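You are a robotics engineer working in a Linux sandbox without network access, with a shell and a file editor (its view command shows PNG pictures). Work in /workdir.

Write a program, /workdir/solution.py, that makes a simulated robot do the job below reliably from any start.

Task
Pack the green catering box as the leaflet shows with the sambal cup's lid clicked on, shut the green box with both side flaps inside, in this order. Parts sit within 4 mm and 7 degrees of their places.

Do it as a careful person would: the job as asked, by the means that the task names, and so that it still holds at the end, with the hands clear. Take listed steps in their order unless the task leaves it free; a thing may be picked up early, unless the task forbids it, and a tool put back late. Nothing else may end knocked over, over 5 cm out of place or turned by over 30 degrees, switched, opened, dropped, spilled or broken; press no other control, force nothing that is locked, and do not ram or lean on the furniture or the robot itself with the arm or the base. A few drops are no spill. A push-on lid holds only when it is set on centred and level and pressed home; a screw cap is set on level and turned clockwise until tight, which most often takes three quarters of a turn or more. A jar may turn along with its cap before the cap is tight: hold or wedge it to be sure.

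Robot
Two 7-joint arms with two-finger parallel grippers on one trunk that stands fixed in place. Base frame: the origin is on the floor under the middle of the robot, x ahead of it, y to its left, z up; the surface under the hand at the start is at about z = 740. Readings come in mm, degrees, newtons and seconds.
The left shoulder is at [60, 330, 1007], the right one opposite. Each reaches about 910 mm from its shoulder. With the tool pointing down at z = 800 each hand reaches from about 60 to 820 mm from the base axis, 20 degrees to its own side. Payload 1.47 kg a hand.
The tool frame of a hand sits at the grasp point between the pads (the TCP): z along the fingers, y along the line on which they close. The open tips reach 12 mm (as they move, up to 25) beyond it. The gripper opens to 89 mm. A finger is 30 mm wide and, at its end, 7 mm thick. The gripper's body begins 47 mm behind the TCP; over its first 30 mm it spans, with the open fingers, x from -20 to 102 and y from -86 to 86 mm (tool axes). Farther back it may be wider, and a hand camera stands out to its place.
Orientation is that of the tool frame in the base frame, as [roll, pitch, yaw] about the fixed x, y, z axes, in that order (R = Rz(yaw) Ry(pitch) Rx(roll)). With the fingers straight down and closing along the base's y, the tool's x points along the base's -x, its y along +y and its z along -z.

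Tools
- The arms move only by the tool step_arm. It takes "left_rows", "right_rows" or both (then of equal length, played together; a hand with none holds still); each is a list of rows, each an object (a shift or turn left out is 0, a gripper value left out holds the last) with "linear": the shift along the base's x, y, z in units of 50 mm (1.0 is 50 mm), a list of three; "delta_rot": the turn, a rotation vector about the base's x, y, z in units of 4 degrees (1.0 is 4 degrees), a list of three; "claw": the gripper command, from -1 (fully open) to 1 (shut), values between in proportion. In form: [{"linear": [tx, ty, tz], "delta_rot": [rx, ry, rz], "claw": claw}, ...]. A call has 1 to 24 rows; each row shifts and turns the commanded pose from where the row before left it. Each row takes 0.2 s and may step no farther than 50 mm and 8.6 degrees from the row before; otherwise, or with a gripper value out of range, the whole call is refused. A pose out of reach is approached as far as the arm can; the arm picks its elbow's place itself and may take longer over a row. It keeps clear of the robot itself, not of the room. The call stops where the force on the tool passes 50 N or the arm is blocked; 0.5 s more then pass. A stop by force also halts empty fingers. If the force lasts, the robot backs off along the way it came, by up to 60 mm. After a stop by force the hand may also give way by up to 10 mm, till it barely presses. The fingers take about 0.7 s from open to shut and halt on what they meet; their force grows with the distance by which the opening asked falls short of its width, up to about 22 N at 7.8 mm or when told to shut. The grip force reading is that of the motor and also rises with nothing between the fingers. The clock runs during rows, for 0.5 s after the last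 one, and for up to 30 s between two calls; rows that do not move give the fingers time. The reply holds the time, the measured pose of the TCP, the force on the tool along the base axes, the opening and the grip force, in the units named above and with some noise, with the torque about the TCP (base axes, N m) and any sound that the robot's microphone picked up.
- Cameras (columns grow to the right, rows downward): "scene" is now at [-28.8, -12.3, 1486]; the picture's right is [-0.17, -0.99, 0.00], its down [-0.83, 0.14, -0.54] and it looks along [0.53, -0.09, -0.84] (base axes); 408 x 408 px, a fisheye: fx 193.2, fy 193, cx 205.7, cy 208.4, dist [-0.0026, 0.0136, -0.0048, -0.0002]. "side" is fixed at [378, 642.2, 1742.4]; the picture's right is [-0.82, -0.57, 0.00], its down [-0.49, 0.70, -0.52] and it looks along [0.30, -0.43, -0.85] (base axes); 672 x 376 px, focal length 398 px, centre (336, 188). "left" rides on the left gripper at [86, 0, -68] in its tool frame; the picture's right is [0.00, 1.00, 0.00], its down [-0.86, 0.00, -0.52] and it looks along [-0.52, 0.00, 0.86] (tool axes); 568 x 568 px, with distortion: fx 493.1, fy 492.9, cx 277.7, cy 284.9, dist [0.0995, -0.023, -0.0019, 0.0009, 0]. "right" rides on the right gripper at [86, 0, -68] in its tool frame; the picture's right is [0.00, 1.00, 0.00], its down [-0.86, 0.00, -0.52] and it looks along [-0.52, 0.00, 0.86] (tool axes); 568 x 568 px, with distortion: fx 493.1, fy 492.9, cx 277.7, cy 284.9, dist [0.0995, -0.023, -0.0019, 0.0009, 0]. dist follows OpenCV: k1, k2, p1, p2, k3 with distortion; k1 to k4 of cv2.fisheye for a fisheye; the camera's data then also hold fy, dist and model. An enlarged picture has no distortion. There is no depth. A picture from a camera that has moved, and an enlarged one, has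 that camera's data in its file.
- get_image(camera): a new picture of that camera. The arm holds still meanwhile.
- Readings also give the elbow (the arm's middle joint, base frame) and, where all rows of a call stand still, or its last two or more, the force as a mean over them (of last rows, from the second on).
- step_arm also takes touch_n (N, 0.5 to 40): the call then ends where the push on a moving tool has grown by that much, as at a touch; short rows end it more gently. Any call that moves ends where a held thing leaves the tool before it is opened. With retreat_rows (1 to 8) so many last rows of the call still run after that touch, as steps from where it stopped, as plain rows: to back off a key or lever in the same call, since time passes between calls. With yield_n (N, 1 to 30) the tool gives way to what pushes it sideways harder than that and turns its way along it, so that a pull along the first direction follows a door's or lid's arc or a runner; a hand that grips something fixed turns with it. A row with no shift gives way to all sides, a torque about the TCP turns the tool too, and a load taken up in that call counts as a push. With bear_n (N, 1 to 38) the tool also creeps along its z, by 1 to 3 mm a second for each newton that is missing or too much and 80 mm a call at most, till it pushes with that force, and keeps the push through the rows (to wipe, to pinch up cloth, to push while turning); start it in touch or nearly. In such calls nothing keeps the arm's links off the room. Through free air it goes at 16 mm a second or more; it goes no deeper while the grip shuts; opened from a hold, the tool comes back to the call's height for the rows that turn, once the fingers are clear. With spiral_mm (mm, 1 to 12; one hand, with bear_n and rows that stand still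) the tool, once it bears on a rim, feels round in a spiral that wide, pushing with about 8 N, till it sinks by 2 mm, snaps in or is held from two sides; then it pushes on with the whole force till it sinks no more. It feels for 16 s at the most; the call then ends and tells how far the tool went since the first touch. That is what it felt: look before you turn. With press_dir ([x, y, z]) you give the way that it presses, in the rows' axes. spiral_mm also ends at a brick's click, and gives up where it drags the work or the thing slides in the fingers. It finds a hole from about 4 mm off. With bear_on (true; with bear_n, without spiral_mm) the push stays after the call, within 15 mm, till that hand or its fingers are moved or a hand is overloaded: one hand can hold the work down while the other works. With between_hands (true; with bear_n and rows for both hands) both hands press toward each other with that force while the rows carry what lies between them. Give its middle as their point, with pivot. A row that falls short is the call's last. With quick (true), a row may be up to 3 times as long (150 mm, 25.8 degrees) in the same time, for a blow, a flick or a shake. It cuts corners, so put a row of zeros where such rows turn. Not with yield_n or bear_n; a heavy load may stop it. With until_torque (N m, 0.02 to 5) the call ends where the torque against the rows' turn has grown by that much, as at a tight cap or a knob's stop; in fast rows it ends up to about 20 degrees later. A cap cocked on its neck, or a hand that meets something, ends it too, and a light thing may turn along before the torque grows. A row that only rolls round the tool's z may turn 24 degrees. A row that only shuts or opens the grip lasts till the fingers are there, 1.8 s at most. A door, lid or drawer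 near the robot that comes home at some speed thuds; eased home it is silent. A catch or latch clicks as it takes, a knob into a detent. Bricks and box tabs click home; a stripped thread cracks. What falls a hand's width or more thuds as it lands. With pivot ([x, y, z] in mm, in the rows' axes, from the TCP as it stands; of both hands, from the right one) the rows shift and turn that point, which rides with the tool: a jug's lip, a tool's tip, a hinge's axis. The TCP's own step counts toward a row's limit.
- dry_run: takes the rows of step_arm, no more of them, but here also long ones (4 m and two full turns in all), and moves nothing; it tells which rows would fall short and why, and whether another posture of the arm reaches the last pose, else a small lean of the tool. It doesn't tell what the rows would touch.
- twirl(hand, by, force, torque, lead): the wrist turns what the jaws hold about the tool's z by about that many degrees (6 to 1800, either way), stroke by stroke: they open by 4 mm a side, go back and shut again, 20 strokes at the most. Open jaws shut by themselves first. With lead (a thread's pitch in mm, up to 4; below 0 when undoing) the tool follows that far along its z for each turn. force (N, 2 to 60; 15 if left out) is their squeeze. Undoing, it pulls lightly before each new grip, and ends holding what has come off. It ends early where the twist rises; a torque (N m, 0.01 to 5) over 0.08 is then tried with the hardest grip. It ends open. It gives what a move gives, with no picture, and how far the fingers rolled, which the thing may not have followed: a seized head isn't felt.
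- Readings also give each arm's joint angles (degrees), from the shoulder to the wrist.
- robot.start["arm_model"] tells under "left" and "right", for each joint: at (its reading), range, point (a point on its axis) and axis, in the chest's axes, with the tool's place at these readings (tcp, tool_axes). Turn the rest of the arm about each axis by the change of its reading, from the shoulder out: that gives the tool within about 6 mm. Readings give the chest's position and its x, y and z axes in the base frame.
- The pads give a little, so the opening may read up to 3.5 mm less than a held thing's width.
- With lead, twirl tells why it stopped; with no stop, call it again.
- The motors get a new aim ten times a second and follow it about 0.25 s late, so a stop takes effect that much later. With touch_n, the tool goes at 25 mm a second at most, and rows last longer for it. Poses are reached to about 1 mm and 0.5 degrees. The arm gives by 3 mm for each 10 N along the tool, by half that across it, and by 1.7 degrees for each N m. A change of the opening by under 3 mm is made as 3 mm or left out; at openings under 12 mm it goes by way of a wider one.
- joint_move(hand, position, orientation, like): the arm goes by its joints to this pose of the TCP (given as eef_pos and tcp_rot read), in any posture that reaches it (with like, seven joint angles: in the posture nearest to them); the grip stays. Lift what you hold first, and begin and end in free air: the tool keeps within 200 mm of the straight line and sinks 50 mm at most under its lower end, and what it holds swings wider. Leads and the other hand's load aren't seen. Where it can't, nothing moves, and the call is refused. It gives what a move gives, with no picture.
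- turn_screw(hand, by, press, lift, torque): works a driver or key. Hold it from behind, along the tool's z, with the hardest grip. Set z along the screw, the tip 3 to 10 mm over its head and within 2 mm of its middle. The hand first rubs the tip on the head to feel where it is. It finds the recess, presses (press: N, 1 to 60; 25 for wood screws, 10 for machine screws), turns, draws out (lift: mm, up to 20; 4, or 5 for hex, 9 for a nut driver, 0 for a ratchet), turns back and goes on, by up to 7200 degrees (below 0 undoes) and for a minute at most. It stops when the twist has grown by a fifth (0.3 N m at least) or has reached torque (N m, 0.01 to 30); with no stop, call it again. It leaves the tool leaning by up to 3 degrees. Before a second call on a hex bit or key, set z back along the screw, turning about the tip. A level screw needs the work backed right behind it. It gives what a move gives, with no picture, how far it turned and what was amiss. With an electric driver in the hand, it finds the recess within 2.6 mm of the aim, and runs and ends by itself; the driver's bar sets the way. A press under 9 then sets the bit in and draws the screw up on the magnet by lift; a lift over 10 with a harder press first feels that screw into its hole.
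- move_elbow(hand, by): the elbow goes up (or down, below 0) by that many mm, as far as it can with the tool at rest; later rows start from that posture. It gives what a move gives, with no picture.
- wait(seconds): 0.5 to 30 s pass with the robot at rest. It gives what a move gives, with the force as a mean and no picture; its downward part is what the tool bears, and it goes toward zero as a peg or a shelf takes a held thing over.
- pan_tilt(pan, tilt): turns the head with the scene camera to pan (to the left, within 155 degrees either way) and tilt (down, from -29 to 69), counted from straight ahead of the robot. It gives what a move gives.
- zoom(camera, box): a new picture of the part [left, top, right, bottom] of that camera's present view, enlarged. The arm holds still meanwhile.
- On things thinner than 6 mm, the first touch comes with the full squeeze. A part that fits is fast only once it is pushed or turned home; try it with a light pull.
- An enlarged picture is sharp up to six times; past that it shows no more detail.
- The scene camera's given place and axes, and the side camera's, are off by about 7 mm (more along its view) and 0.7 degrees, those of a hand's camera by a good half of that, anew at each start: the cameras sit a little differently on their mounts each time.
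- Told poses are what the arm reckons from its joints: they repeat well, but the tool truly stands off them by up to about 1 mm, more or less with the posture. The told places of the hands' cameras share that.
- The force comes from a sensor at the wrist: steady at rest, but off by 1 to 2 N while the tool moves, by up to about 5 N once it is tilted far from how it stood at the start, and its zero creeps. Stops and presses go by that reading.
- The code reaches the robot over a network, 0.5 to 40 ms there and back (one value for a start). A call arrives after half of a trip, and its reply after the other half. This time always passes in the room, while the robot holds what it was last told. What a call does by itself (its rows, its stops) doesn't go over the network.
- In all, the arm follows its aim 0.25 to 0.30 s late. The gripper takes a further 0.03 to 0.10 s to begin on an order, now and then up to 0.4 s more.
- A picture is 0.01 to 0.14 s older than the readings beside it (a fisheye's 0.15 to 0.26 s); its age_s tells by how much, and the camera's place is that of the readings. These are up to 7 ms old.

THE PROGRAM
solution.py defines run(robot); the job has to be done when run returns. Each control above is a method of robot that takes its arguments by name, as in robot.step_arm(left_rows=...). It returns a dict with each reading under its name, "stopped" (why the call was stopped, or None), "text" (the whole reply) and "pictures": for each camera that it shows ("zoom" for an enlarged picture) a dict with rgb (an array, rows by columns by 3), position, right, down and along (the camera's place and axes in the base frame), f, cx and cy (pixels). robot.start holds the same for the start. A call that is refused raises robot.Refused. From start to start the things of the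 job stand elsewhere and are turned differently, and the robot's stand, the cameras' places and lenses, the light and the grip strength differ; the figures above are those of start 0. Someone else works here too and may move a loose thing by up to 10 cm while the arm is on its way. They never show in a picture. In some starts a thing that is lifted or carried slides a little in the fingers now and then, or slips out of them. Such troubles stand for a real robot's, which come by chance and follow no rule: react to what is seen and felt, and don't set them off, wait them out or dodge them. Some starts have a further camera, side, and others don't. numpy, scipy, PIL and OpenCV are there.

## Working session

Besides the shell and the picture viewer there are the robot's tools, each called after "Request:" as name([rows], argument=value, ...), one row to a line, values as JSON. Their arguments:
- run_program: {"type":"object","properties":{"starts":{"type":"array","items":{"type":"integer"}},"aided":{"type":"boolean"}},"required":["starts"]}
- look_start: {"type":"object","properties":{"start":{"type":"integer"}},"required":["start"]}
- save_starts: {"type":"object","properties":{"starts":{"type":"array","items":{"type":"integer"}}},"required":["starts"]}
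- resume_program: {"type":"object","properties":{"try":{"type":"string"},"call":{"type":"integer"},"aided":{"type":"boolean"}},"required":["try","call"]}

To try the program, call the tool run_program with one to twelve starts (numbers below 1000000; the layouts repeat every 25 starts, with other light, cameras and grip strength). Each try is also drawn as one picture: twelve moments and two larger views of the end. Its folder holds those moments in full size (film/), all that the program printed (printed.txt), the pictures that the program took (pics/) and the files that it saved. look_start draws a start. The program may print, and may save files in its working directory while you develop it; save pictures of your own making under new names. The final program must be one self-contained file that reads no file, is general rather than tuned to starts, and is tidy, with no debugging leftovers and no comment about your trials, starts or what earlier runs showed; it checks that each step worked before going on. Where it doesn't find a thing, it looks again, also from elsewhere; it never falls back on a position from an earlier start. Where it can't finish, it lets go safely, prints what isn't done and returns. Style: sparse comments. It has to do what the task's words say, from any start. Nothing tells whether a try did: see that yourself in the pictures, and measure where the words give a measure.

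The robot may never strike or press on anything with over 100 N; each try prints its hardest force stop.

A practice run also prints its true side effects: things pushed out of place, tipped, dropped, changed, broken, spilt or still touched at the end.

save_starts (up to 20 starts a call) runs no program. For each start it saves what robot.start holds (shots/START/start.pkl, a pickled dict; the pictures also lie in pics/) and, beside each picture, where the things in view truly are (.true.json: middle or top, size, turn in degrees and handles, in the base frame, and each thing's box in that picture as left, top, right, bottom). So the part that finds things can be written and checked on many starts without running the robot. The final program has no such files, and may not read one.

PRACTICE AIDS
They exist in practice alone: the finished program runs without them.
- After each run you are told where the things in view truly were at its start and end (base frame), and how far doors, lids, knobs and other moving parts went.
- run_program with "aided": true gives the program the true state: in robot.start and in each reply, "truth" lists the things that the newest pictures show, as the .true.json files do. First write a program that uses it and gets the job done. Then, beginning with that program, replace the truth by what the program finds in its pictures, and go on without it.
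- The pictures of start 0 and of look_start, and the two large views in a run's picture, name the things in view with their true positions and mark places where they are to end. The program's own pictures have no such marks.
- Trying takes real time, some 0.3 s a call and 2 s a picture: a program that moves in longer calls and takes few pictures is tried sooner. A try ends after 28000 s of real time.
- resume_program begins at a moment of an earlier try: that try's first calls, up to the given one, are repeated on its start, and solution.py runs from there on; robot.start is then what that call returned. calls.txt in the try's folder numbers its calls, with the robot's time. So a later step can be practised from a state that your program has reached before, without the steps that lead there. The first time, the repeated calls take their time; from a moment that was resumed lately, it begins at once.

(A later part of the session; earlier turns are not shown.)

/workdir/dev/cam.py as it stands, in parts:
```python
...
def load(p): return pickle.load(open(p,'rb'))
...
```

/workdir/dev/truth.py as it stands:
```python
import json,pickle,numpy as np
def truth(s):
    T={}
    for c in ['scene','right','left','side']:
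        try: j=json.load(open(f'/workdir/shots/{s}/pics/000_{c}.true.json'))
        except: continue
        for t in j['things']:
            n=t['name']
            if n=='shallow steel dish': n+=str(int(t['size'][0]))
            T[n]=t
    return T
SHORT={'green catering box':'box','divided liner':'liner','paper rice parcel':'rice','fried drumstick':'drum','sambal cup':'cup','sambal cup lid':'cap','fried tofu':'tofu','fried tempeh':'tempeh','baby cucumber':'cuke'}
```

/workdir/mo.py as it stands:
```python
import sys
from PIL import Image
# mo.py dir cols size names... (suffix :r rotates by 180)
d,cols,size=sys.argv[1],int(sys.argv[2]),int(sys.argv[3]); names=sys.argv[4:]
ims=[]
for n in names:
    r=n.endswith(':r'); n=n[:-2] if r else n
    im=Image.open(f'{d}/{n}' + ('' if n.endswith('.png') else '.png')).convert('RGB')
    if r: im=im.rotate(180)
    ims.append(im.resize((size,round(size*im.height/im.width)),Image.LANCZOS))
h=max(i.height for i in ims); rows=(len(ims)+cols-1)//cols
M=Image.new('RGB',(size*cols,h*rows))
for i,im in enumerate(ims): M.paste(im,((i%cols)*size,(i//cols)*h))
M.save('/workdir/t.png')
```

```bash
cd /workdir && cat dev/e4lib.py dev/e4.py dev/e2.py; cat summ.txt | head -60
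```

```text
def tip(w):
    y=w/2+26-35; return 59.098+np.sqrt(55**2-y*y)+61-150
def tcp(p,R,w): return np.array(p,float)-R[:,2]*tip(w)
def th(b,n,new=True):
    if new: b.tr()
    t=b.thing(n)
    if not t: b.tr('scene'); t=b.thing(n)
    t=t[0]; return np.array(t['centre']),t['yaw'],t
def rel(b,n,new=True):
    c,y,t=th(b,n,new); X=Bx(b); print('  REL',n,X.R.T@(c-X.c),(y-b.thing('green catering box')[0]['yaw']+180)%360-180,'tilt',t['tilt'],t['foot_top_z'],'box',X.c[:2],b.thing('green catering box')[0]['yaw'])
def extra(r): return [l for l in r['text'].split('\n') if l[:4] not in ('left','righ','ches','head','time')]
def squeeze(b,h,ws):
    o=[]
    for w in ws: b.grip(h,w); o.append((w,b.s[h+'_grip_width'],b.s[h+'_finger_force']))
    print('  sq',o)
def pick(b,h,p,R,w0,w,ws,up=100):
    b.grip(h,w0); jm(b,h,tcp(p,R,w)+[0,0,up],R); b.mv(h,tcp(p,R,w)+[0,0,20],R); b.mv(h,tcp(p,R,w),R,v=8); F0=np.array(b.s[h+'_contact_force']); squeeze(b,h,ws); b.by(h,[0,0,20],v=10); b.by(h,[0,0,up-20]); b.play(h,[{},{},{}]); print('  weight',np.array(b.s[h+'_mean force'])-F0,b.s[h+'_grip_width'])
def place(b,h,p,R,w,w1,up=100,touch=3):
    q=b.pose(h); b.mv(h,[min(q[0][0],620),q[0][1],1010],q[1]); jm(b,h,np.r_[tcp(p,R,w)[:2],1010],R); b.mv(h,tcp(p,R,w)+[0,0,15],R); r=b.mv(h,tcp(p,R,w),R,v=3,touch_n=touch); print('  short by',b.pose(h)[0]-tcp(p,R,w),b.s[h+'_contact_force']); b.grip(h,w1); b.by(h,[0,0,30],v=10); b.by(h,[0,0,190])
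def park(b,h): jm(b,h,[400,380 if h=='left' else -330,1000],down(0))
def run(robot):
    b=B(robot)
    c,y,t=th(b,'paper rice parcel'); X=Bx(b)
    pick(b,'left',c+[0,0,4],rz(y)@down(90),70,54,[50])
    place(b,'left',X.W([-55.8,17.7,28]),X.R@down(-90),54,57); park(b,'left'); rel(b,'paper rice parcel')
    c,y,t=th(b,'fried drumstick',0); X=Bx(b); G=rx(22)@down(180)
    pick(b,'left',c+rz(y)@[-24,0,0]+rz(y)@G[:,2]*6,rz(y)@G,60,40,[37])
    place(b,'left',X.W([30.9-24,33.5,27])+X.R@G[:,2]*6,X.R@G,40,45); park(b,'left'); rel(b,'fried drumstick')
    c,y,t=th(b,'sambal cup',0); X=Bx(b)
    pick(b,'right',c+[0,0,3],down(90),60,40,[38])
    place(b,'right',X.W([0.4,-24.5,20]),X.R@down(180),40,46); park(b,'right'); rel(b,'sambal cup')
    c,y,t=th(b,'sambal cup lid',0); c2=th(b,'sambal cup',0)[0]
    pick(b,'right',c+[0,0,-3],down(90),60,45,[43])
    place(b,'right',c2+[0,0,15-8+2],X.R@down(180),45,51,touch=5); park(b,'right'); rel(b,'sambal cup lid')
    b.grip('right',0); R=X.R@down(180); jm(b,'right',tcp(c2+[0,0,220],R,0),R); b.mv('right',tcp(c2+[0,0,28],R,0),R)
    for f in (3,6,10,15,20):
        r=b.play('right',[{}]*8,bear_n=f); print('press',b.pose('right')[0][2]-24.5,b.s['right_contact_force'],extra(r))
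    b.by('right',[0,0,220]); park(b,'right'); rel(b,'sambal cup lid'); rel(b,'sambal cup',0)
    G=rx(20)@down(90)
    c,y,t=th(b,'fried tempeh',0); X=Bx(b)
    pick(b,'right',c+rz(y)@[0,3,7],rz(y)@G,40,21,[18])
    place(b,'right',X.W([72.8,-25+3,33.5]),X.R@G,21,25); park(b,'right'); rel(b,'fried tempeh')
    c,y,t=th(b,'fried tofu',0); X=Bx(b)
    pick(b,'right',c+rz(y)@[0,3,7],rz(y)@G,44,27,[22])
    place(b,'right',X.W([42.4,-25+3,42]),X.R@G,27,31); park(b,'right'); rel(b,'fried tofu')
    c,y,t=th(b,'baby cucumber',0); X=Bx(b); G=ry(20)@down(0)
    pick(b,'right',c+rz(y)@[-3,0,0],rz(y)@ry(-20)@down(0),44,26,[23.5])
    place(b,'right',X.W([-55.6+3,-38.8,34]),X.R@rz(180)@rx(8)@ry(-20)@down(0),26,30); park(b,'right')
    b.aim('right',X.W([0,0,20]),300,60,85); b.snap('right','packed')
    for n in ('divided liner','paper rice parcel','fried drumstick','sambal cup','sambal cup lid','fried tempeh','fried tofu','baby cucumber'): rel(b,n,0)
    park(b,'right')
def run(robot):
    b=B(robot); X=Bx(b); Rb=X.R
    def hold(phi):
        Rr=Rb@rx(90-phi)@ry(-25)@down(180)
        return X.flap(-1,-20,122,0,phi)-Rr[:,2]*25,Rr
    def fork(f,u=32):
        R=Rb@rx(-15)@rz(-f)@down(0)
        return X.flap(1,u,74,f)-R[:,2]*25,R
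    p,R=fork(0); b.grip('left',25); jm(b,'left',p-R[:,2]*70,R); b.show('left')
    p,Rr=hold(105); b.grip('right',30); jm(b,'right',p-Rr[:,2]*60,Rr); b.mv('right',p,Rr,v=15); b.grip('right',0); b.show('right'); b.hinges('held')
    b.mv('left',*fork(0)); b.grip('left',3); b.show('left')
    def arc(a0,a1):
        rows=[];fr=b.pose('left')
        for a in np.linspace(a0,a1,int(abs(a1-a0)/7)+2)[1:]:
            q=fork(a); rows+=b.rows('left',*q,frm=fr); fr=q
        b.play('left',rows+[{},{},{}]); print(b.s['left_mean force'],b.s['left_ft_torque'],end=' '); b.hinges(f'arc {a1}')
    def z(n): b.zoomat('side',X.W([40,40,100]),150,n)
    arc(0,50); arc(50,104); z('s1'); robot.wait(seconds=30); robot.wait(seconds=30); b.hinges('60s')
    arc(104,70); b.grip('left',40); b.hinges('open'); b.grip('left',3)
    arc(70,110); arc(110,118); arc(118,126); z('s2'); arc(126,134); z('s3'); arc(134,80); b.grip('left',40); b.hinges('open')
    b.by('left',-b.pose('left')[1][:,2]*90); b.hinges('free'); b.by('left',[0,200,0])
    p,Rr=b.pose('right')
    b.play('right',[{'linear':[0,0.15,0],'delta_rot':[0,0,-1]}]*15,pivot=(X.c-p).tolist()); b.show('right')
    b.grip('right',30); b.by('right',-b.pose('right')[1][:,2]*70); b.hinges('moved')
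== 0 ['scene', 'right', 'left', 'side'] [402.9, 227.8, 1075.5] [374.3, -114.4, 1098.6] [-9.6, 57.2] [-0.2, 0.1, 1007.0]
    green catering box [452.0, 110.0, 769.0] [212.0, 139.0, 57.0] -27.0 [740.0, 797.0]
    divided liner [453.0, 334.0, 753.0] [176.0, 120.0, 26.0] 92.0 [740.0, 766.0]
    paper rice parcel [698.0, 314.0, 764.0] [54.0, 75.0, 40.0] -96.0 [744.0, 784.0]
    baby cucumber [607.0, -250.0, 756.0] [55.0, 26.0, 25.0] -17.0 [744.0, 769.0]
    fried drumstick [686.0, 204.0, 760.0] [98.0, 42.0, 32.0] -88.0 [744.0, 776.0]
    sambal cup [609.0, -98.0, 755.0] [40.0, 40.0, 30.0] -180.0 [740.0, 770.0]
    fried tofu [599.0, -314.0, 758.0] [27.0, 56.0, 29.0] -102.0 [744.0, 773.0]
    fried tempeh [591.0, -377.0, 760.0] [21.0, 57.0, 32.0] -93.0 [744.0, 776.0]
    sambal cup lid [810.0, 30.0, 745.0] [45.0, 45.0, 10.0] 100.0 [740.0, 750.0]
    lid side flap [381.0, 241.0, 856.0] [393.0, 217.0, 797.0] [0.12, 0.22, 0.97] -0.0 [101.0, 0.0] [[356.0, 249.0, 839.0]]
    box lid [491.0, 186.0, 865.0] [393.0, 217.0, 797.0] [0.89, -0.46, 0.0] -8.1 [97.0, 0.0] [[499.0, 202.0, 932.0]]
    lid side flap [600.0, 128.0, 856.0] [585.0, 147.0, 894.0] [-0.12, -0.22, -0.97] -0.0 [101.0, 0.0] [[621.0, 112.0, 839.0]]
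    shallow steel dish [691.0, 249.0, 746.0] [250.0, 130.0, 12.0] -96.0 [740.0, 752.0]
== 1 ['scene', 'right', 'left', 'side'] [409.4, 216.4, 1024.1] [451.3, -102.9, 1037.5] [8.0, 44.2] [-0.0, -0.1, 1006.9]
    green catering box [616.0, 5.0, 769.0] [212.0, 139.0, 57.0] 97.0 [740.0, 797.0]
    divided liner [415.0, 288.0, 753.0] [176.0, 120.0, 26.0] -171.0 [740.0, 766.0]
    paper rice parcel [703.0, 417.0, 764.0] [54.0, 75.0, 40.0] -83.0 [744.0, 784.0]
    baby cucumber [684.0, -200.0, 756.0] [55.0, 26.0, 25.0] -32.0 [744.0, 769.0]
    fried drumstick [717.0, 308.0, 760.0] [98.0, 42.0, 32.0] -75.0 [744.0, 776.0]
    sambal cup [772.0, 139.0, 755.0] [40.0, 40.0, 30.0] 128.0 [740.0, 770.0]
    fried tofu [659.0, -260.0, 758.0] [27.0, 56.0, 29.0] -117.0 [744.0, 773.0]
    fried tempeh [635.0, -319.0, 760.0] [21.0, 57.0, 32.0] -108.0 [744.0, 776.0]
    sambal cup lid [509.0, -171.0, 745.0] [45.0, 45.0, 10.0] -100.0 [740.0, 750.0]
    lid side flap [548.0, -128.0, 856.0] [560.0, -105.0, 797.0] [-0.25, -0.03, 0.97] -0.0 [101.0, 0.0] [[555.0, -153.0, 839.0]]
    box lid [530.0, -7.0, 865.0] [560.0, -105.0, 797.0] [-0.13, 0.99, 0.0] -8.1 [97.0, 0.0] [[512.0, -9.0, 932.0]]
    lid side flap [516.0, 116.0, 856.0] [509.0, 93.0, 894.0] [0.25, 0.03, -0.97] -0.0 [101.0, 0.0] [[517.0, 142.0, 839.0]]
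    shallow steel dish [659.0, -260.0, 746.0] [230.0, 120.0, 12.0] -112.0 [740.0, 752.0]
    shallow steel dish [711.0, 353.0, 746.0] [250.0, 130.0, 12.0] -83.0 [740.0, 752.0]
== 2 ['scene', 'right', 'left', 'side'] [406.8, 220.5, 1041.0] [384.8, -71.9, 1093.8] [6.4, 50.9] [-0.0, -0.1, 1007.0]
    green catering box [413.0, 93.0, 769.0] [212.0, 139.0, 57.0] 41.0 [740.0, 797.0]
    divided liner [543.0, 384.0, 753.0] [176.0, 120.0, 26.0] -62.0 [740.0, 766.0]
    paper rice parcel [736.0, 353.0, 764.0] [54.0, 75.0, 40.0] -91.0 [744.0, 784.0]
    baby cucumber [648.0, -221.0, 756.0] [55.0, 26.0, 25.0] -17.0 [744.0, 769.0]
    fried drumstick [735.0, 243.0, 760.0] [98.0, 42.0, 32.0] -83.0 [744.0, 776.0]
    sambal cup [537.0, -82.0, 755.0] [40.0, 40.0, 30.0] 150.0 [740.0, 770.0]
    fried tofu [640.0, -285.0, 758.0] [27.0, 56.0, 29.0] -102.0 [744.0, 773.0]
    fried tempeh [633.0, -348.0, 760.0] [21.0, 57.0, 32.0] -93.0 [744.0, 776.0]
    sambal cup lid [636.0, 93.0, 745.0] [45.0, 45.0, 10.0] -65.0 [740.0, 750.0]
    lid side flap [451.0, 237.0, 856.0] [428.0, 231.0, 894.0] [0.16, -0.19, -0.97] -0.0 [101.0, 0.0] [[474.0, 251.0, 839.0]]
    box lid [357.0, 158.0, 865.0] [291.0, 79.0, 797.0] [0.76, 0.65, 0.0] -8.1 [97.0, 0.0] [[345.0, 172.0, 932.0]]
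    lid side flap [265.0, 77.0, 856.0] [291.0, 79.0, 797.0] [-0.16, 0.19, 0.97] -0.0 [101.0, 0.0] [[248.0, 56.0, 839.0]]
    shallow steel dish [735.0, 288.0, 746.0] [250.0, 130.0, 12.0] -91.0 [740.0, 752.0]
== 3 ['scene', 'right', 'left', 'side'] [416.8, 201.5, 1092.6] [376.9, -107.7, 1094.3] [-7.7, 59.1] [0.0, -0.1, 1006.8]
    green catering box [506.0, 7.0, 769.0] [212.0, 139.0, 57.0] 111.0 [740.0, 797.0]
    divided liner [439.0, 311.0, 753.0] [176.0, 120.0, 26.0] 115.0 [740.0, 766.0]
    paper rice parcel [726.0, 358.0, 764.0] [54.0, 75.0, 40.0] -106.0 [744.0, 784.0]
    baby cucumber [679.0, -246.0, 756.0] [55.0, 26.0, 25.0] 12.0 [744.0, 769.0]
    fried drumstick [696.0, 252.0, 760.0] [98.0, 42.0, 32.0] -98.0 [744.0, 776.0]
    sambal cup [438.0, -223.0, 755.0] [40.0, 40.0, 30.0] -96.0 [740.0, 770.0]
    fried tofu [703.0, -306.0, 758.0] [27.0, 56.0, 29.0] -73.0 [744.0, 773.0]
    fried tempeh [727.0, -364.0, 760.0] [21.0, 57.0, 32.0] -64.0 [744.0, 776.0]
    sambal cup lid [505.0, -176.0, 745.0] [45.0, 45.0, 10.0] -8.0 [740.0, 750.0]
    box lid [426.0, -24.0, 865.0] [478.0, -112.0, 797.0] [-0.36, 0.93, 0.0] -8.1 [97.0, 0.0] [[409.0, -30.0, 932.0]]
    lid side flap [472.0, -138.0, 856.0] [478.0, -112.0, 797.0] [-0.24, -0.09, 0.97] -0.0 [101.0, 0.0] [[485.0, -160.0, 839.0]]
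    lid side flap [384.0, 92.0, 856.0] [382.0, 68.0, 894.0] [0.24, 0.09, -0.97] -0.0 [101.0, 0.0] [[379.0, 118.0, 839.0]]
== 4 ['scene', 'right', 'left', 'side'] [357.8, 158.2, 1101.0] [430.0, -171.3, 1056.9] [15.4, 47.5] [0.1, -0.0, 1006.9]
    green catering box [490.0, -71.0, 769.0] [212.0, 139.0, 57.0] -44.0 [740.0, 797.0]
    divided liner [809.0, -7.0, 753.0] [176.0, 120.0, 26.0] 105.0 [740.0, 766.0]
    paper rice parcel [576.0, 343.0, 764.0] [54.0, 75.0, 40.0] -66.0 [744.0, 784.0]
```

View /workdir/start0/pics/000_side.png

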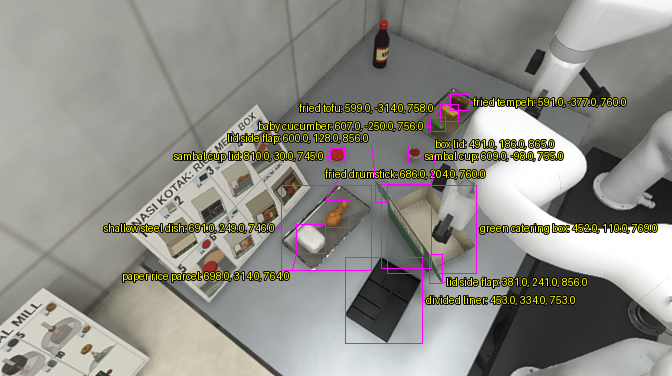

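View /workdir/runs/015_start7/packed.png

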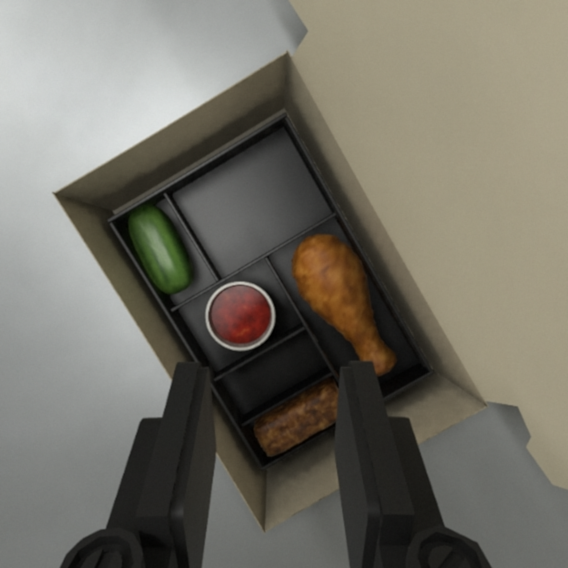

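```bash
cd /workdir && python3 - <<'E'
import sys; sys.path.insert(0,'dev')
from truth import *
for s in range(25):
    T=truth(s); print(s,' '.join(f"{SHORT[n]}({T[n]['centre'][0]:.0f},{T[n]['centre'][1]:.0f},{T[n]['yaw']:.0f})" for n in SHORT if n in T))
E
ls runs; ls runs/008_start7 runs/014_start7; cat shots/0/pics/000_left.true.json | head -50
```

```text
0 box(452,110,-27) liner(453,334,92) rice(698,314,-96) drum(686,204,-88) cup(609,-98,-180) cap(810,30,100) tofu(599,-314,-102) tempeh(591,-377,-93) cuke(607,-250,-17)
1 box(616,5,97) liner(415,288,-171) rice(703,417,-83) drum(717,308,-75) cup(772,139,128) cap(509,-171,-100) tofu(659,-260,-117) tempeh(635,-319,-108) cuke(684,-200,-32)
2 box(413,93,41) liner(543,384,-62) rice(736,353,-91) drum(735,243,-83) cup(537,-82,150) cap(636,93,-65) tofu(640,-285,-102) tempeh(633,-348,-93) cuke(648,-221,-17)
3 box(506,7,111) liner(439,311,115) rice(726,358,-106) drum(696,252,-98) cup(438,-223,-96) cap(505,-176,-8) tofu(703,-306,-73) tempeh(727,-364,-64) cuke(679,-246,12)
4 box(490,-71,-44) liner(809,-7,105) rice(576,343,-66) drum(620,242,-58) cup(660,23,-137) cap(648,-335,-144) tofu(770,-274,-100) tempeh(764,-337,-91) cuke(775,-210,-15)
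5 box(720,20,70) liner(444,131,-143) rice(728,373,-89) drum(731,263,-81) cup(645,-469,-64) cap(470,-226,-62) tofu(706,-255,-95) tempeh(706,-318,-86) cuke(706,-190,-10)
6 box(519,-57,148) liner(445,223,88) rice(723,285,-113) drum(681,184,-105) cup(523,-250,-126) cap(710,-141,2) tofu(666,-398,-101) tempeh(660,-461,-92) cuke(673,-334,-16)
7 box(572,22,-91) liner(423,340,-163) rice(718,375,-89) drum(719,265,-81) cup(488,-226,-159) cap(581,-344,122) tofu(771,-172,-110) tempeh(754,-233,-101) cuke(787,-109,-25)
8 box(566,-8,174) liner(543,246,154) rice(749,313,-92) drum(745,203,-84) cup(546,-393,-9) cap(843,-90,128) tofu(777,-266,-90) tempeh(782,-329,-81) cuke(772,-201,-5)
9 box(513,-25,26) liner(457,224,-152) rice(727,370,-88) drum(731,260,-80) cup(769,-41,76) cap(471,-265,83) tofu(651,-272,-98) tempeh(648,-335,-89) cuke(654,-207,-13)
10 box(661,-78,95) liner(422,-104,33) rice(618,313,-62) drum(669,216,-54) cup(500,-404,-94) cap(522,-243,-11) tofu(715,-379,-76) tempeh(735,-438,-67) cuke(694,-317,9)
11 box(560,6,-16) liner(484,232,-105) rice(735,320,-81) drum(752,212,-73) cup(452,-209,15) cap(774,-18,-177) tofu(775,-285,-90) tempeh(780,-348,-81) cuke(769,-221,-5)
12 box(618,-30,84) liner(477,332,107) rice(734,330,-87) drum(739,221,-79) cup(461,-220,50) cap(595,-367,-163) tofu(788,-314,-79) tempeh(806,-374,-70) cuke(770,-251,6)
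13 box(449,11,-10) liner(460,241,-102) rice(690,282,-103) drum(666,175,-95) cup(463,-155,-16) cap(833,-93,7) tofu(638,-257,-67) tempeh(667,-313,-58) cuke(608,-199,18)
14 box(585,-90,122) liner(439,261,-87) rice(707,258,-92) drum(703,148,-84) cup(606,-360,69) cap(431,-312,150) tofu(835,-276,-127) tempeh(802,-330,-118) cuke(870,-221,-42)
15 box(494,-38,-119) liner(518,256,32) rice(730,398,-87) drum(736,288,-79) cup(368,-259,60) cap(502,-385,175) tofu(843,-125,-75) tempeh(865,-184,-66) cuke(820,-64,10)
16 box(647,53,124) liner(393,182,58) rice(710,406,-107) drum(678,300,-99) cup(647,-406,141) cap(566,-226,-168) tofu(706,-205,-95) tempeh(706,-268,-86) cuke(706,-140,-10)
17 box(392,-38,171) liner(424,204,-125) rice(705,269,-103) drum(681,162,-95) cup(654,-86,-58) cap(506,-320,-144) tofu(747,-296,-57) tempeh(785,-345,-48) cuke(707,-245,28)
18 box(492,-158,-38) liner(755,-47,169) rice(652,316,-79) drum(673,208,-71) cup(583,-383,115) cap(455,-324,-120) tofu(821,-280,-103) tempeh(813,-342,-94) cuke(830,-215,-18)
19 box(477,37,48) liner(442,410,127) rice(721,366,-83) drum(734,257,-75) cup(724,127,-161) cap(488,-196,-22) tofu(788,-86,-88) tempeh(796,-149,-79) cuke(780,-22,-3)
20 box(504,-25,33) liner(492,235,120) rice(720,388,-93) drum(715,278,-85) cup(703,-12,127) cap(572,-237,168) tofu(753,-274,-78) tempeh(771,-334,-69) cuke(734,-212,7)
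21 box(515,53,12) liner(425,328,134) rice(706,358,-101) drum(685,250,-93) cup(473,-127,-158) cap(788,-87,-73) tofu(650,-257,-99) tempeh(646,-320,-90) cuke(654,-192,-14)
22 box(551,-87,23) liner(512,119,-20) rice(722,272,-85) drum(732,163,-77) cup(434,-311,-46) cap(599,-251,-68) tofu(769,-355,-71) tempeh(795,-412,-62) cuke(742,-296,14)
23 box(417,98,-111) liner(459,361,3) rice(730,368,-95) drum(720,259,-87) cup(797,-142,-89) cap(401,-198,141) tofu(605,-138,-94) tempeh(607,-201,-85) cuke(604,-73,-9)
24 box(500,120,-163) liner(553,425,-94) rice(740,405,-98) drum(724,296,-90) cup(644,-20,-107) cap(798,-308,-151) tofu(661,-196,-113) tempeh(642,-256,-104) cuke(680,-134,-28)
003_start0
004_start0
005_start7
006_start7
007_start7
008_start7
009_start7
010_start7
011_start10
012_start3
013_start3
014_start7
015_start7
runs/008_start7:
box1.pkl
box1.png
box1z.pkl
box1z.png
box2.pkl
box2.png
box3.pkl
box3.png
calls.txt
cap2.pkl
cap2.png
cup1.pkl
cup1.png
cup2.pkl
cup2.png
dish1.pkl
dish1.png
dish2.pkl
dish2.png
dish3.pkl
dish3.png
film
film.png
liner1.pkl
liner1.png
liner2.pkl
liner2.png
pics
printed.txt
solution.py

runs/014_start7:
calls.txt
film
film.png
h_cap.pkl
h_cap.png
h_cuke.pkl
h_cuke.png
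h_cup.pkl
h_cup.png
h_drum.pkl
h_drum.png
h_rice.pkl
h_rice.png
h_tempeh.pkl
h_tempeh.png
h_tofu.pkl
h_tofu.png
pics
printed.txt
solution.py
{"time_s": 0.0, "things": [{"name": "green catering box", "centre": [452.0, 110.0, 769.0], "size": [212.0, 139.0, 57.0], "yaw": -27.0, "tilt": 0, "foot_top_z": [740.0, 797.0], "box": [-18, -13, 267, 337]}, {"name": "divided liner", "centre": [453.0, 334.0, 753.0], "size": [176.0, 120.0, 26.0], "yaw": 92.0, "tilt": 0, "foot_top_z": [740.0, 766.0], "box": [305, 87, 554, 255]}, {"name": "paper rice parcel", "centre": [698.0, 314.0, 764.0], "size": [54.0, 75.0, 40.0], "yaw": -96.0, "tilt": 0, "foot_top_z": [744.0, 784.0], "box": [333, 371, 394, 443]}, {"name": "baby cucumber", "centre": [607.0, -250.0, 756.0], "size": [55.0, 26.0, 25.0], "yaw": -17.0, "tilt": 0, "foot_top_z": [744.0, 769.0]}, {"name": "fried drumstick", "centre": [686.0, 204.0, 760.0], "size": [98.0, 42.0, 32.0], "yaw": -88.0, "tilt": 0, "foot_top_z": [744.0, 776.0], "box": [215, 376, 305, 415]}, {"name": "sambal cup", "centre": [609.0, -98.0, 755.0], "size": [40.0, 40.0, 30.0], "yaw": -180.0, "tilt": 0, "foot_top_z": [740.0, 770.0]}, {"name": "fried tofu", "centre": [599.0, -314.0, 758.0], "size": [27.0, 56.0, 29.0], "yaw": -102.0, "tilt": 0, "foot_top_z": [744.0, 773.0]}, {"name": "fried tempeh", "centre": [591.0, -377.0, 760.0], "size": [21.0, 57.0, 32.0], "yaw": -93.0, "tilt": 0, "foot_top_z": [744.0, 776.0]}, {"name": "sambal cup lid", "centre": [810.0, 30.0, 745.0], "size": [45.0, 45.0, 10.0], "yaw": 100.0, "tilt": 0, "foot_top_z": [740.0, 750.0], "box": [93, 450, 134, 483]}, {"name": "lid side flap", "centre": [381.0, 241.0, 856.0], "handles": [[356.0, 249.0, 839.0]], "moves": "turns", "axis": [0.12, 0.22, 0.97], "pivot": [393.0, 217.0, 797.0], "now": -0.0, "shut_open":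 [101.0, 0.0], "box": [271, 48, 335, 214]}, {"name": "box lid", "centre": [491.0, 186.0, 865.0], "handles": [[499.0, 202.0, 932.0]], "moves": "turns", "axis": [0.89, -0.46, 0.0], "pivot": [393.0, 217.0, 797.0], "now": -8.1, "shut_open": [97.0, 0.0], "box": [159, 114, 327, 478]}, {"name": "lid side flap", "centre": [600.0, 128.0, 856.0], "handles": [[621.0, 112.0, 839.0]], "moves": "turns", "axis": [-0.12, -0.22, -0.97], "pivot": [585.0, 147.0, 894.0], "now": -0.0, "shut_open": [101.0, 0.0], "box": [141, 351, 169, 473]}, {"name": "shallow steel dish", "centre": [691.0, 249.0, 746.0], "size": [250.0, 130.0, 12.0], "yaw": -96.0, "tilt": 0, "foot_top_z": [740.0, 752.0], "box": [198, 339, 431, 446]}]}
```

```bash
cd /workdir && cat runs/015_start7/printed.txt | cut -c1-220; cat runs/014_start7/printed.txt | cut -c1-200 | tail -40; cp runs/014_start7/h_*.png runs/008_start7/; python3 mo.py runs/008_start7 4 400 dish1 dish2 dish3 cup2 h_rice h_drum h_cap h_cup h_tempeh h_tofu h_cuke cap2
```

```text
  sq [(50, 51.2, 2.8)]
STOP left stopped in row 2 (left hand): the held thing left the tool; the commanded p
  weight [ 0.1 -0.1 -0.1] 50.0
  short by [-0.4 -0.  -0.7] [0.2, 0.2, 0.3]
  REL paper rice parcel [-375.  255.   24.] 2.0 tilt 0 [744.0, 784.0] box [462.   0.] -90.0
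  sq [(37, 38.8, 4.5)]
  weight [ 0.   0.  -1.1] 38.8
STOP left stopped in row 5 (left hand): the force on the tool changed by as much as w
  short by [1.  0.6 2.6] [0.4, 0.4, -0.8]
  REL fried drumstick [29. 34. 20.] 0.0 tilt 0 [744.0, 776.0] box [462.   0.] -90.0
  sq [(38, 39.6, 17.4)]
  weight [-0.3 -0.1 -0.4] 39.6
  short by [-0.8  0.7  1.3] [0.0, 0.8, 1.6]
  REL sambal cup [ -0. -25.  19.] -69.0 tilt 0 [744.0, 774.0] box [462.   0.] -90.0
  sq [(43, 44.4, 18.2)]
  weight [-0.2 -0.1 -0. ] 44.4
STOP right stopped in row 4 (right hand): the held thing left the tool; the commanded 
  short by [ 1.2  0.3 -0.6] [0.0, 0.3, -0.2]
  REL sambal cup lid [362. 127.   5.] 60.0 tilt 180 [740.0, 750.0] box [462.   0.] -90.0
press 775.5 [-0.3, 0.6, -0.1] []
press 767.3 [-1.6, -1.0, 7.0] []
press 767.3 [-3.1, -1.6, 10.6] []
press 767.1 [-3.6, -3.5, 16.0] []
press 767.1 [-5.3, -3.8, 21.2] []
  REL sambal cup lid [362. 127.   5.] 60.0 tilt 180 [740.0, 750.0] box [462.   0.] -90.0
  REL sambal cup [ -0. -24.  19.] -68.0 tilt 0 [744.0, 774.0] box [462.   0.] -90.0
  sq [(18, 19.6, 3.3)]
  weight [-0.  -0.1 -0.3] 19.6
  short by [-0.2  0.6 -0.6] [-0.1, 0.2, -0.3]
  REL fried tempeh [ 72. -24.  19.] 0.0 tilt 0 [744.0, 775.0] box [462.   0.] -90.0
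  sq [(22, 22.8, 2.1)]
STOP right stopped in row 2 (right hand): the held thing left the tool; the commanded 
  weight [-0.3 -0.   0. ] 21.6
  short by [-1.3  0.1  0.4] [-0.1, 0.0, -0.1]
  REL fried tofu [170. 308.  18.] -18.0 tilt 0 [744.0, 773.0] box [462.   0.] -90.0
  sq [(23.5, 24.4, 1.3)]
  weight [-0.  -0.1 -0.5] 24.4
  short by [-0.1 -0.4  0.5] [-0.3, 0.3, -0.8]
  REL divided liner [ 1. -2. 14.] 0.0 tilt 0 [741.0, 767.0] box [462.   0.] -90.0
  REL paper rice parcel [-375.  255.   24.] 2.0 tilt 0 [744.0, 784.0] box [462.   0.] -90.0
  REL fried drumstick [29. 34. 20.] 0.0 tilt 0 [744.0, 776.0] box [462.   0.] -90.0
  REL sambal cup [ -0. -23.  19.] -68.0 tilt 0 [744.0, 774.0] box [462.   0.] -90.0
  REL sambal cup lid [362. 127.   5.] 60.0 tilt 180 [740.0, 750.0] box [462.   0.] -90.0
  REL fried tempeh [ 72. -24.  19.] 0.0 tilt 0 [744.0, 775.0] box [462.   0.] -90.0
  REL fried tofu [170. 308.  18.] -18.0 tilt 0 [744.0, 773.0] box [462.   0.] -90.0
  REL baby cucumber [-57. -46.  16.] 174.0 tilt 0 [744.0, 768.0] box [462.   0.] -90.0
STOP right stopped in row 5 (right hand): the force on the tool changed by as much as was asked; the commanded pose now lies on the row's line, as far along as the tool got
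press 828.8 [-0.5, 0.6, 1.2] ['stops so far: 1, the hardest at 52 N', "stopped in row 5 (right hand): the force on the tool changed by as much as was asked; the commanded pose now lies on the row's li
STOP right stopped in row 5 (right hand): the force on the tool changed by as much as was asked; the commanded pose now lies on the row's line, as far along as the tool got
press 828.8 [-0.7, 0.3, 0.9] ['stops so far: 1, the hardest at 52 N', "stopped in row 5 (right hand): the force on the tool changed by as much as was asked; the commanded pose now lies on the row's li
STOP right stopped in row 5 (right hand): the force on the tool changed by as much as was asked; the commanded pose now lies on the row's line, as far along as the tool got
press 828.8 [-0.3, 0.3, 0.7] ['stops so far: 1, the hardest at 52 N', "stopped in row 5 (right hand): the force on the tool changed by as much as was asked; the commanded pose now lies on the row's li
  REL sambal cup lid [ -0.3 -19.   85. ] -144.0 tilt 1 [820.0, 830.0] box [469.  -7.] -89.0
  REL sambal cup [ -0.3 -19.   72. ] -68.0 tilt 1 [796.0, 827.0] box [469.  -7.] -89.0
  sq [(25, 24.8, 0.0), (22, 22.0, 0.0), (19, 19.6, 2.3), (0, 18.0, 22.1)]
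  weight [ 0.4 -0.1 -0.4] 18.0
STOP right stopped in row 2 (right hand): the force on the tool changed by as much as was asked; the commanded pose now lies on the row's line, as far along as the tool got
  short by [ 5.6  4.4 32.1] [-0.9, -0.5, 2.6]
  REL fried tempeh [ 67.7 -18.2  72. ] 0.0 tilt 1 [796.0, 829.0] box [469.  -7.] -89.0
  sq [(31, 31.2, 0.0), (28, 28.4, 0.1), (25, 25.2, 0.5), (22, 22.4, 1.9), (0, 11.2, 20.0)]
  weight [ 0.3 -0.2 -0.5] 10.8
STOP right stopped in row 2 (right hand): the force on the tool changed by as much as was asked; the commanded pose now lies on the row's line, as far along as the tool got
  short by [ 4.   7.2 36.6] [-0.2, 0.6, 4.1]
  REL fried tofu [ 34.7 -19.6  71. ] 2.0 tilt 1 [796.0, 826.0] box [469.  -7.] -89.0
  sq [(30, 30.0, 0.1), (27, 27.2, 0.1), (24, 25.2, 2.1), (0, 24.0, 26.5)]
  weight [-0.1 -0.1 -0.4] 24.0
STOP right stopped in row 2 (right hand): the force on the tool changed by as much as was asked; the commanded pose now lies on the row's line, as far along as the tool got
  short by [ 3.3  2.3 29.2] [-1.2, -0.1, 3.0]
  REL divided liner [-0. -1. 14.] 1.0 tilt 0 [741.0, 767.0] box [470.  -7.] -90.0
  REL paper rice parcel [-57.  31.  77.] 176.0 tilt 1 [796.0, 838.0] box [470.  -7.] -90.0
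  REL fried drumstick [31. 40. 73.] 3.0 tilt 1 [797.0, 830.0] box [470.  -7.] -90.0
Traceback (most recent call last):
  File "solution.py", line 183, in run
    for n in ('divided liner','paper rice parcel','fried drumstick','sambal cup','sambal cup lid','fried tempeh','fried tofu','baby cucumber'): rel(b,n)
                                                                                                                                                ~~~^^^^^
  File "solution.py", line 137, in rel
    c,y,t=th(b,n); X=Bx(b); print('  REL',n,X.R.T@(c-X.c),(y-b.thing('green catering box')[0]['yaw']+180)%360-180,'tilt',t['tilt'],t['foot_top_z'],'box',X.c[:2],b.thing('green catering box')[0]['yaw']
          ~~^^^^^
  File "solution.py", line 135, in th
    t=t[0]; return np.array(t['centre']),t['yaw'],t
      ~^^^
IndexError: list index out of range
```

View /workdir/t.png

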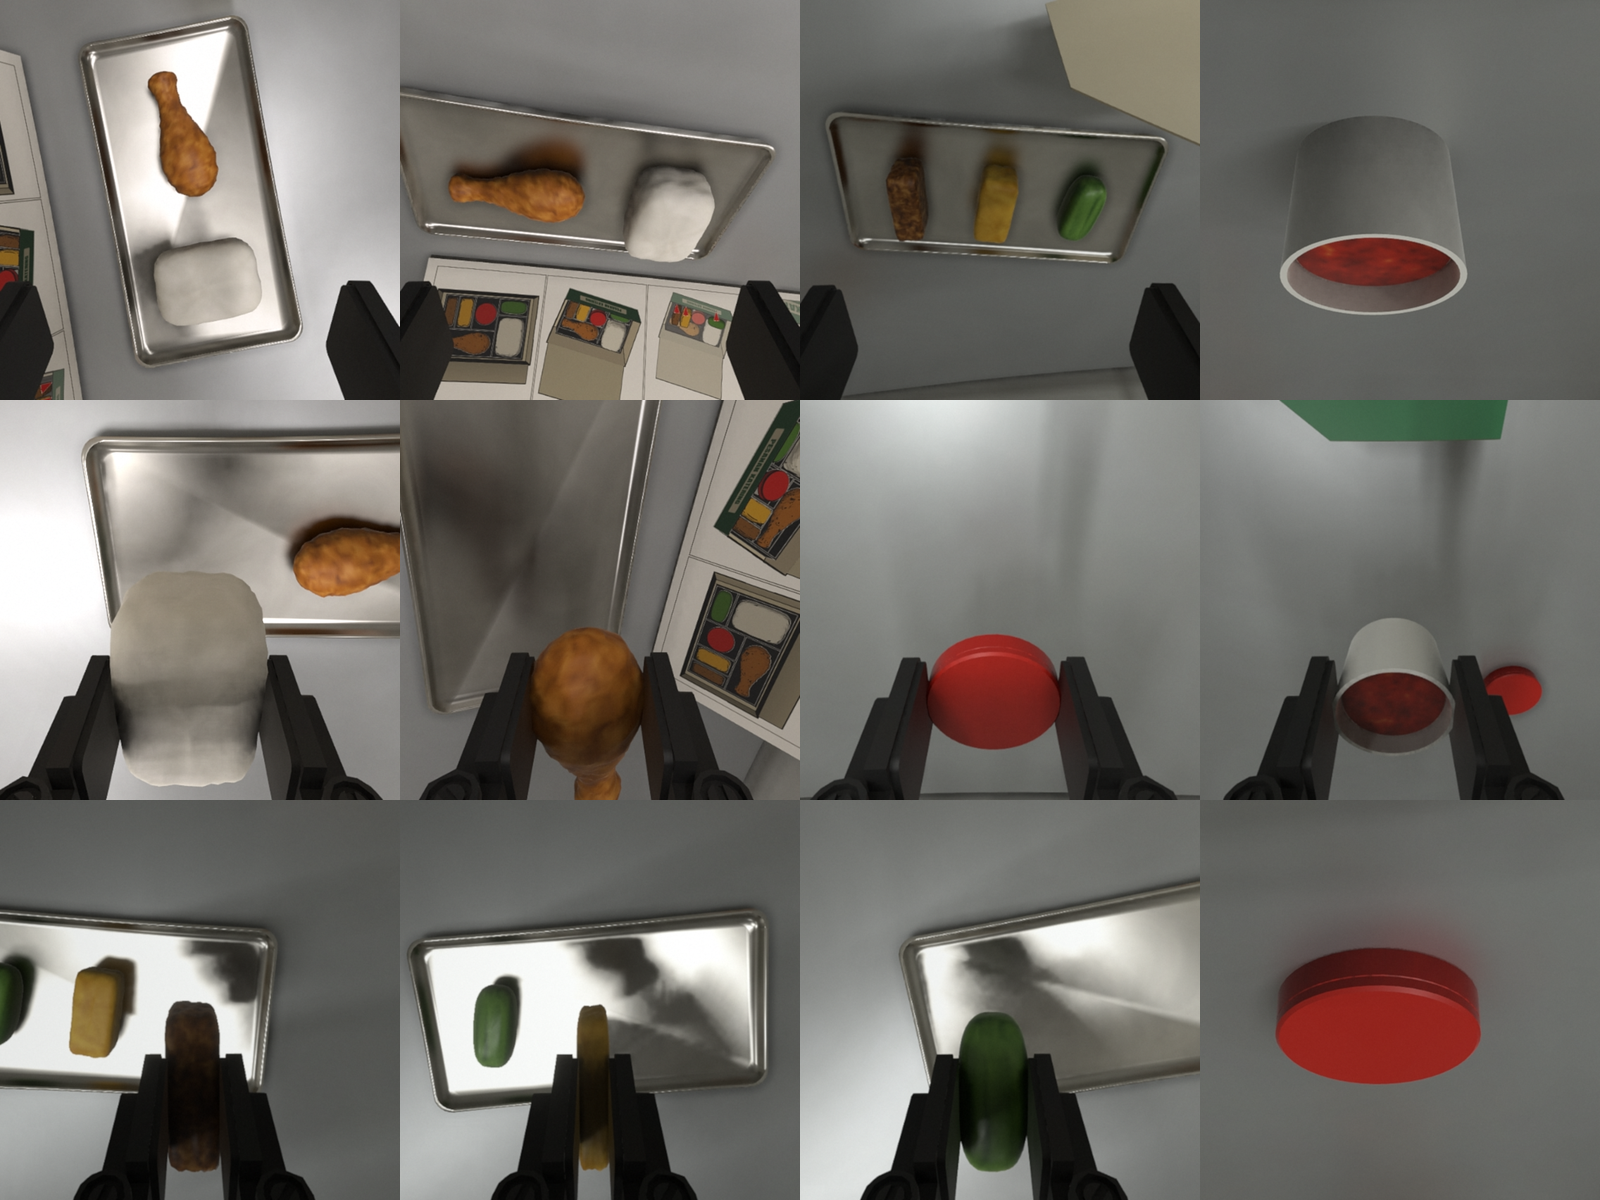

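```bash
cd /workdir && cat dev/e3.py; tail -5 runs/015_start7/calls.txt | cut -c1-300; python3 - <<'E'
import pickle
p,s=pickle.load(open('runs/008_start7/box1.pkl','rb'))
print({k:v for k,v in p.items() if k!='rgb'})
print([k for k in s]); print(s['text'])
s=pickle.load(open('shots/3/start.pkl','rb')); print(list(s)); print(s['text'][:1500])
E
```

```text
def run(robot):
    b=B(robot); K=Kin(robot.start,'left'); h='left'
    def st(t):
        q=b.s['left_joint angles']; p,R,P,A=K.fk(q)
        print(t,'t',b.s['time'],'p',b.pose(h)[0],'q',np.array(q),'sw %.0f'%K.swivel(q),'fkerr %.1f'%np.linalg.norm(p-b.pose(h)[0]))
    st('start')
    for y in (-120,-60,0,60,120,60,0,-60,-120,-160):
        b.mv(h,[480,200,1020],down(y)); st(f'yaw{y}')
    b.mv(h,[480,200,1020],down(0)); st('0')
    b.play(h,[{}]*20); st('still')
    r=b.upd(robot.move_elbow(hand=h,by=100)); st('elbow up'); print([l for l in r['text'].split('\n') if ':' not in l or 'elbow' in l])
    b.play(h,[{}]*20); st('still')
    for p in ([560,200,1020],[480,200,1020],[400,300,950],[400,400,850],[480,400,820],[480,200,1020],[480,0,1020],[450,-100,1020],[480,200,1020]):
        b.mv(h,p,down(0)); st('mv')
    r=b.upd(robot.joint_move(hand=h,position=[450,330,950],orientation=[180,0,90],like=[0,0,0,120,0,60,90])); st('jm'); print([l for l in r['text'].split('\n') if l[:4] not in ('left','righ','ches','head','time')],r['stopped'])
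    b.by(h,[0,0,-60]); st('down');b.by(h,[0,0,60]); st('up')
    r=b.upd(robot.joint_move(hand=h,position=[450,330,950],orientation=[180,0,-150],like=[0,0,0,120,0,60,-150])); st('jm')
    b.by(h,[0,0,-60]); st('down');b.by(h,[0,0,60]); st('up')
    r=b.upd(robot.joint_move(hand=h,position=[450,330,950],orientation=[180,0,-170],like=[0,0,0,120,0,60,-170])); st('jm')
    b.by(h,[0,0,-60]); st('down');b.by(h,[0,0,60]); st('up')
    r=b.upd(robot.joint_move(hand=h,position=[450,330,950],orientation=[180,0,170],like=[0,0,0,120,0,60,170])); st('jm')
    b.by(h,[0,0,-60]); st('down');b.by(h,[0,0,60]); st('up')
166 235.0 s step_arm
167 237.0 s joint_move
168 239.9 s step_arm
169 239.9 s get_image
170 242.5 s joint_move
{'position': array([ 271.2,   13.7, 1059.7]), 'right': array([-1.930e-02,  9.998e-01,  5.000e-04]), 'down': array([0.5735, 0.0107, 0.8191]), 'along': array([ 0.819 ,  0.0161, -0.5736]), 'f': 493.1, 'cx': 277.7, 'cy': 284.9, 'fy': 492.9, 'dist': array([ 0.0995, -0.023 , -0.0019,  0.0009,  0.    ]), 'model': 'radial', 'age_s': 0.028}
['stopped', 'text', 'time', 'left_eef_pos', 'left_tcp_rot', 'left_contact_force', 'left_ft_torque', 'left_grip_width', 'left_finger_force', 'left_joint angles', 'left_elbow', 'right_eef_pos', 'right_tcp_rot', 'right_contact_force', 'right_ft_torque', 'right_grip_width', 'right_finger_force', 'right_joint angles', 'right_elbow', 'chest position', 'chest axes', 'head pan, tilt', 'truth', 'arm_model', "right joints allow a turn about the tool's z of", 'the right forearm leant on something, up to 34 N', 'stops so far', 'stopped in row 5 (right hand)', "left joints allow a turn about the tool's z of", 'taken']
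taken
['stopped', 'text', 'time', 'left_eef_pos', 'left_tcp_rot', 'left_contact_force', 'left_ft_torque', 'left_grip_width', 'left_finger_force', 'left_joint angles', 'left_elbow', 'right_eef_pos', 'right_tcp_rot', 'right_contact_force', 'right_ft_torque', 'right_grip_width', 'right_finger_force', 'right_joint angles', 'right_elbow', 'chest position', 'chest axes', 'head pan, tilt', 'pictures', 'arm_model']
time: 0.0
left_eef_pos: [416.8, 201.5, 1092.6]
left_tcp_rot: [-179.9, 0.0, -179.9]
left_contact_force: [0.0, 0.0, 0.0]
left_ft_torque: [0.0, 0.0, 0.0]
left_grip_width: 88.8
left_finger_force: 0.1
left_joint angles: [37.6, -19.7, -14.5, 115.4, -4.8, 83.7, -155.4]
left_elbow: [28.0, 372.1, 1299.8]
right_eef_pos: [376.9, -107.7, 1094.3]
right_tcp_rot: [179.9, -0.1, -180.0]
right_contact_force: [0.0, 0.0, 0.0]
right_ft_torque: [0.0, 0.0, 0.0]
right_grip_width: 88.8
right_finger_force: 0.0
right_joint angles: [50.3, -18.0, -12.6, 113.9, -3.7, 83.7, -141.3]
right_elbow: [42.0, -370.1, 1301.0]
chest position: [0.0, -0.1, 1006.8]
chest axes: [[1.0, 0.0, 0.0], [0.0, 1.0, 0.0], [0.0, 0.0, 1.0]]
head pan, tilt: [-7.7, 59.1]
```

```bash
cd /workdir && python3 mo.py runs/008_start7 3 520 box1 box2 box3 liner1 liner2 box1z
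```

```text
(no output)
```

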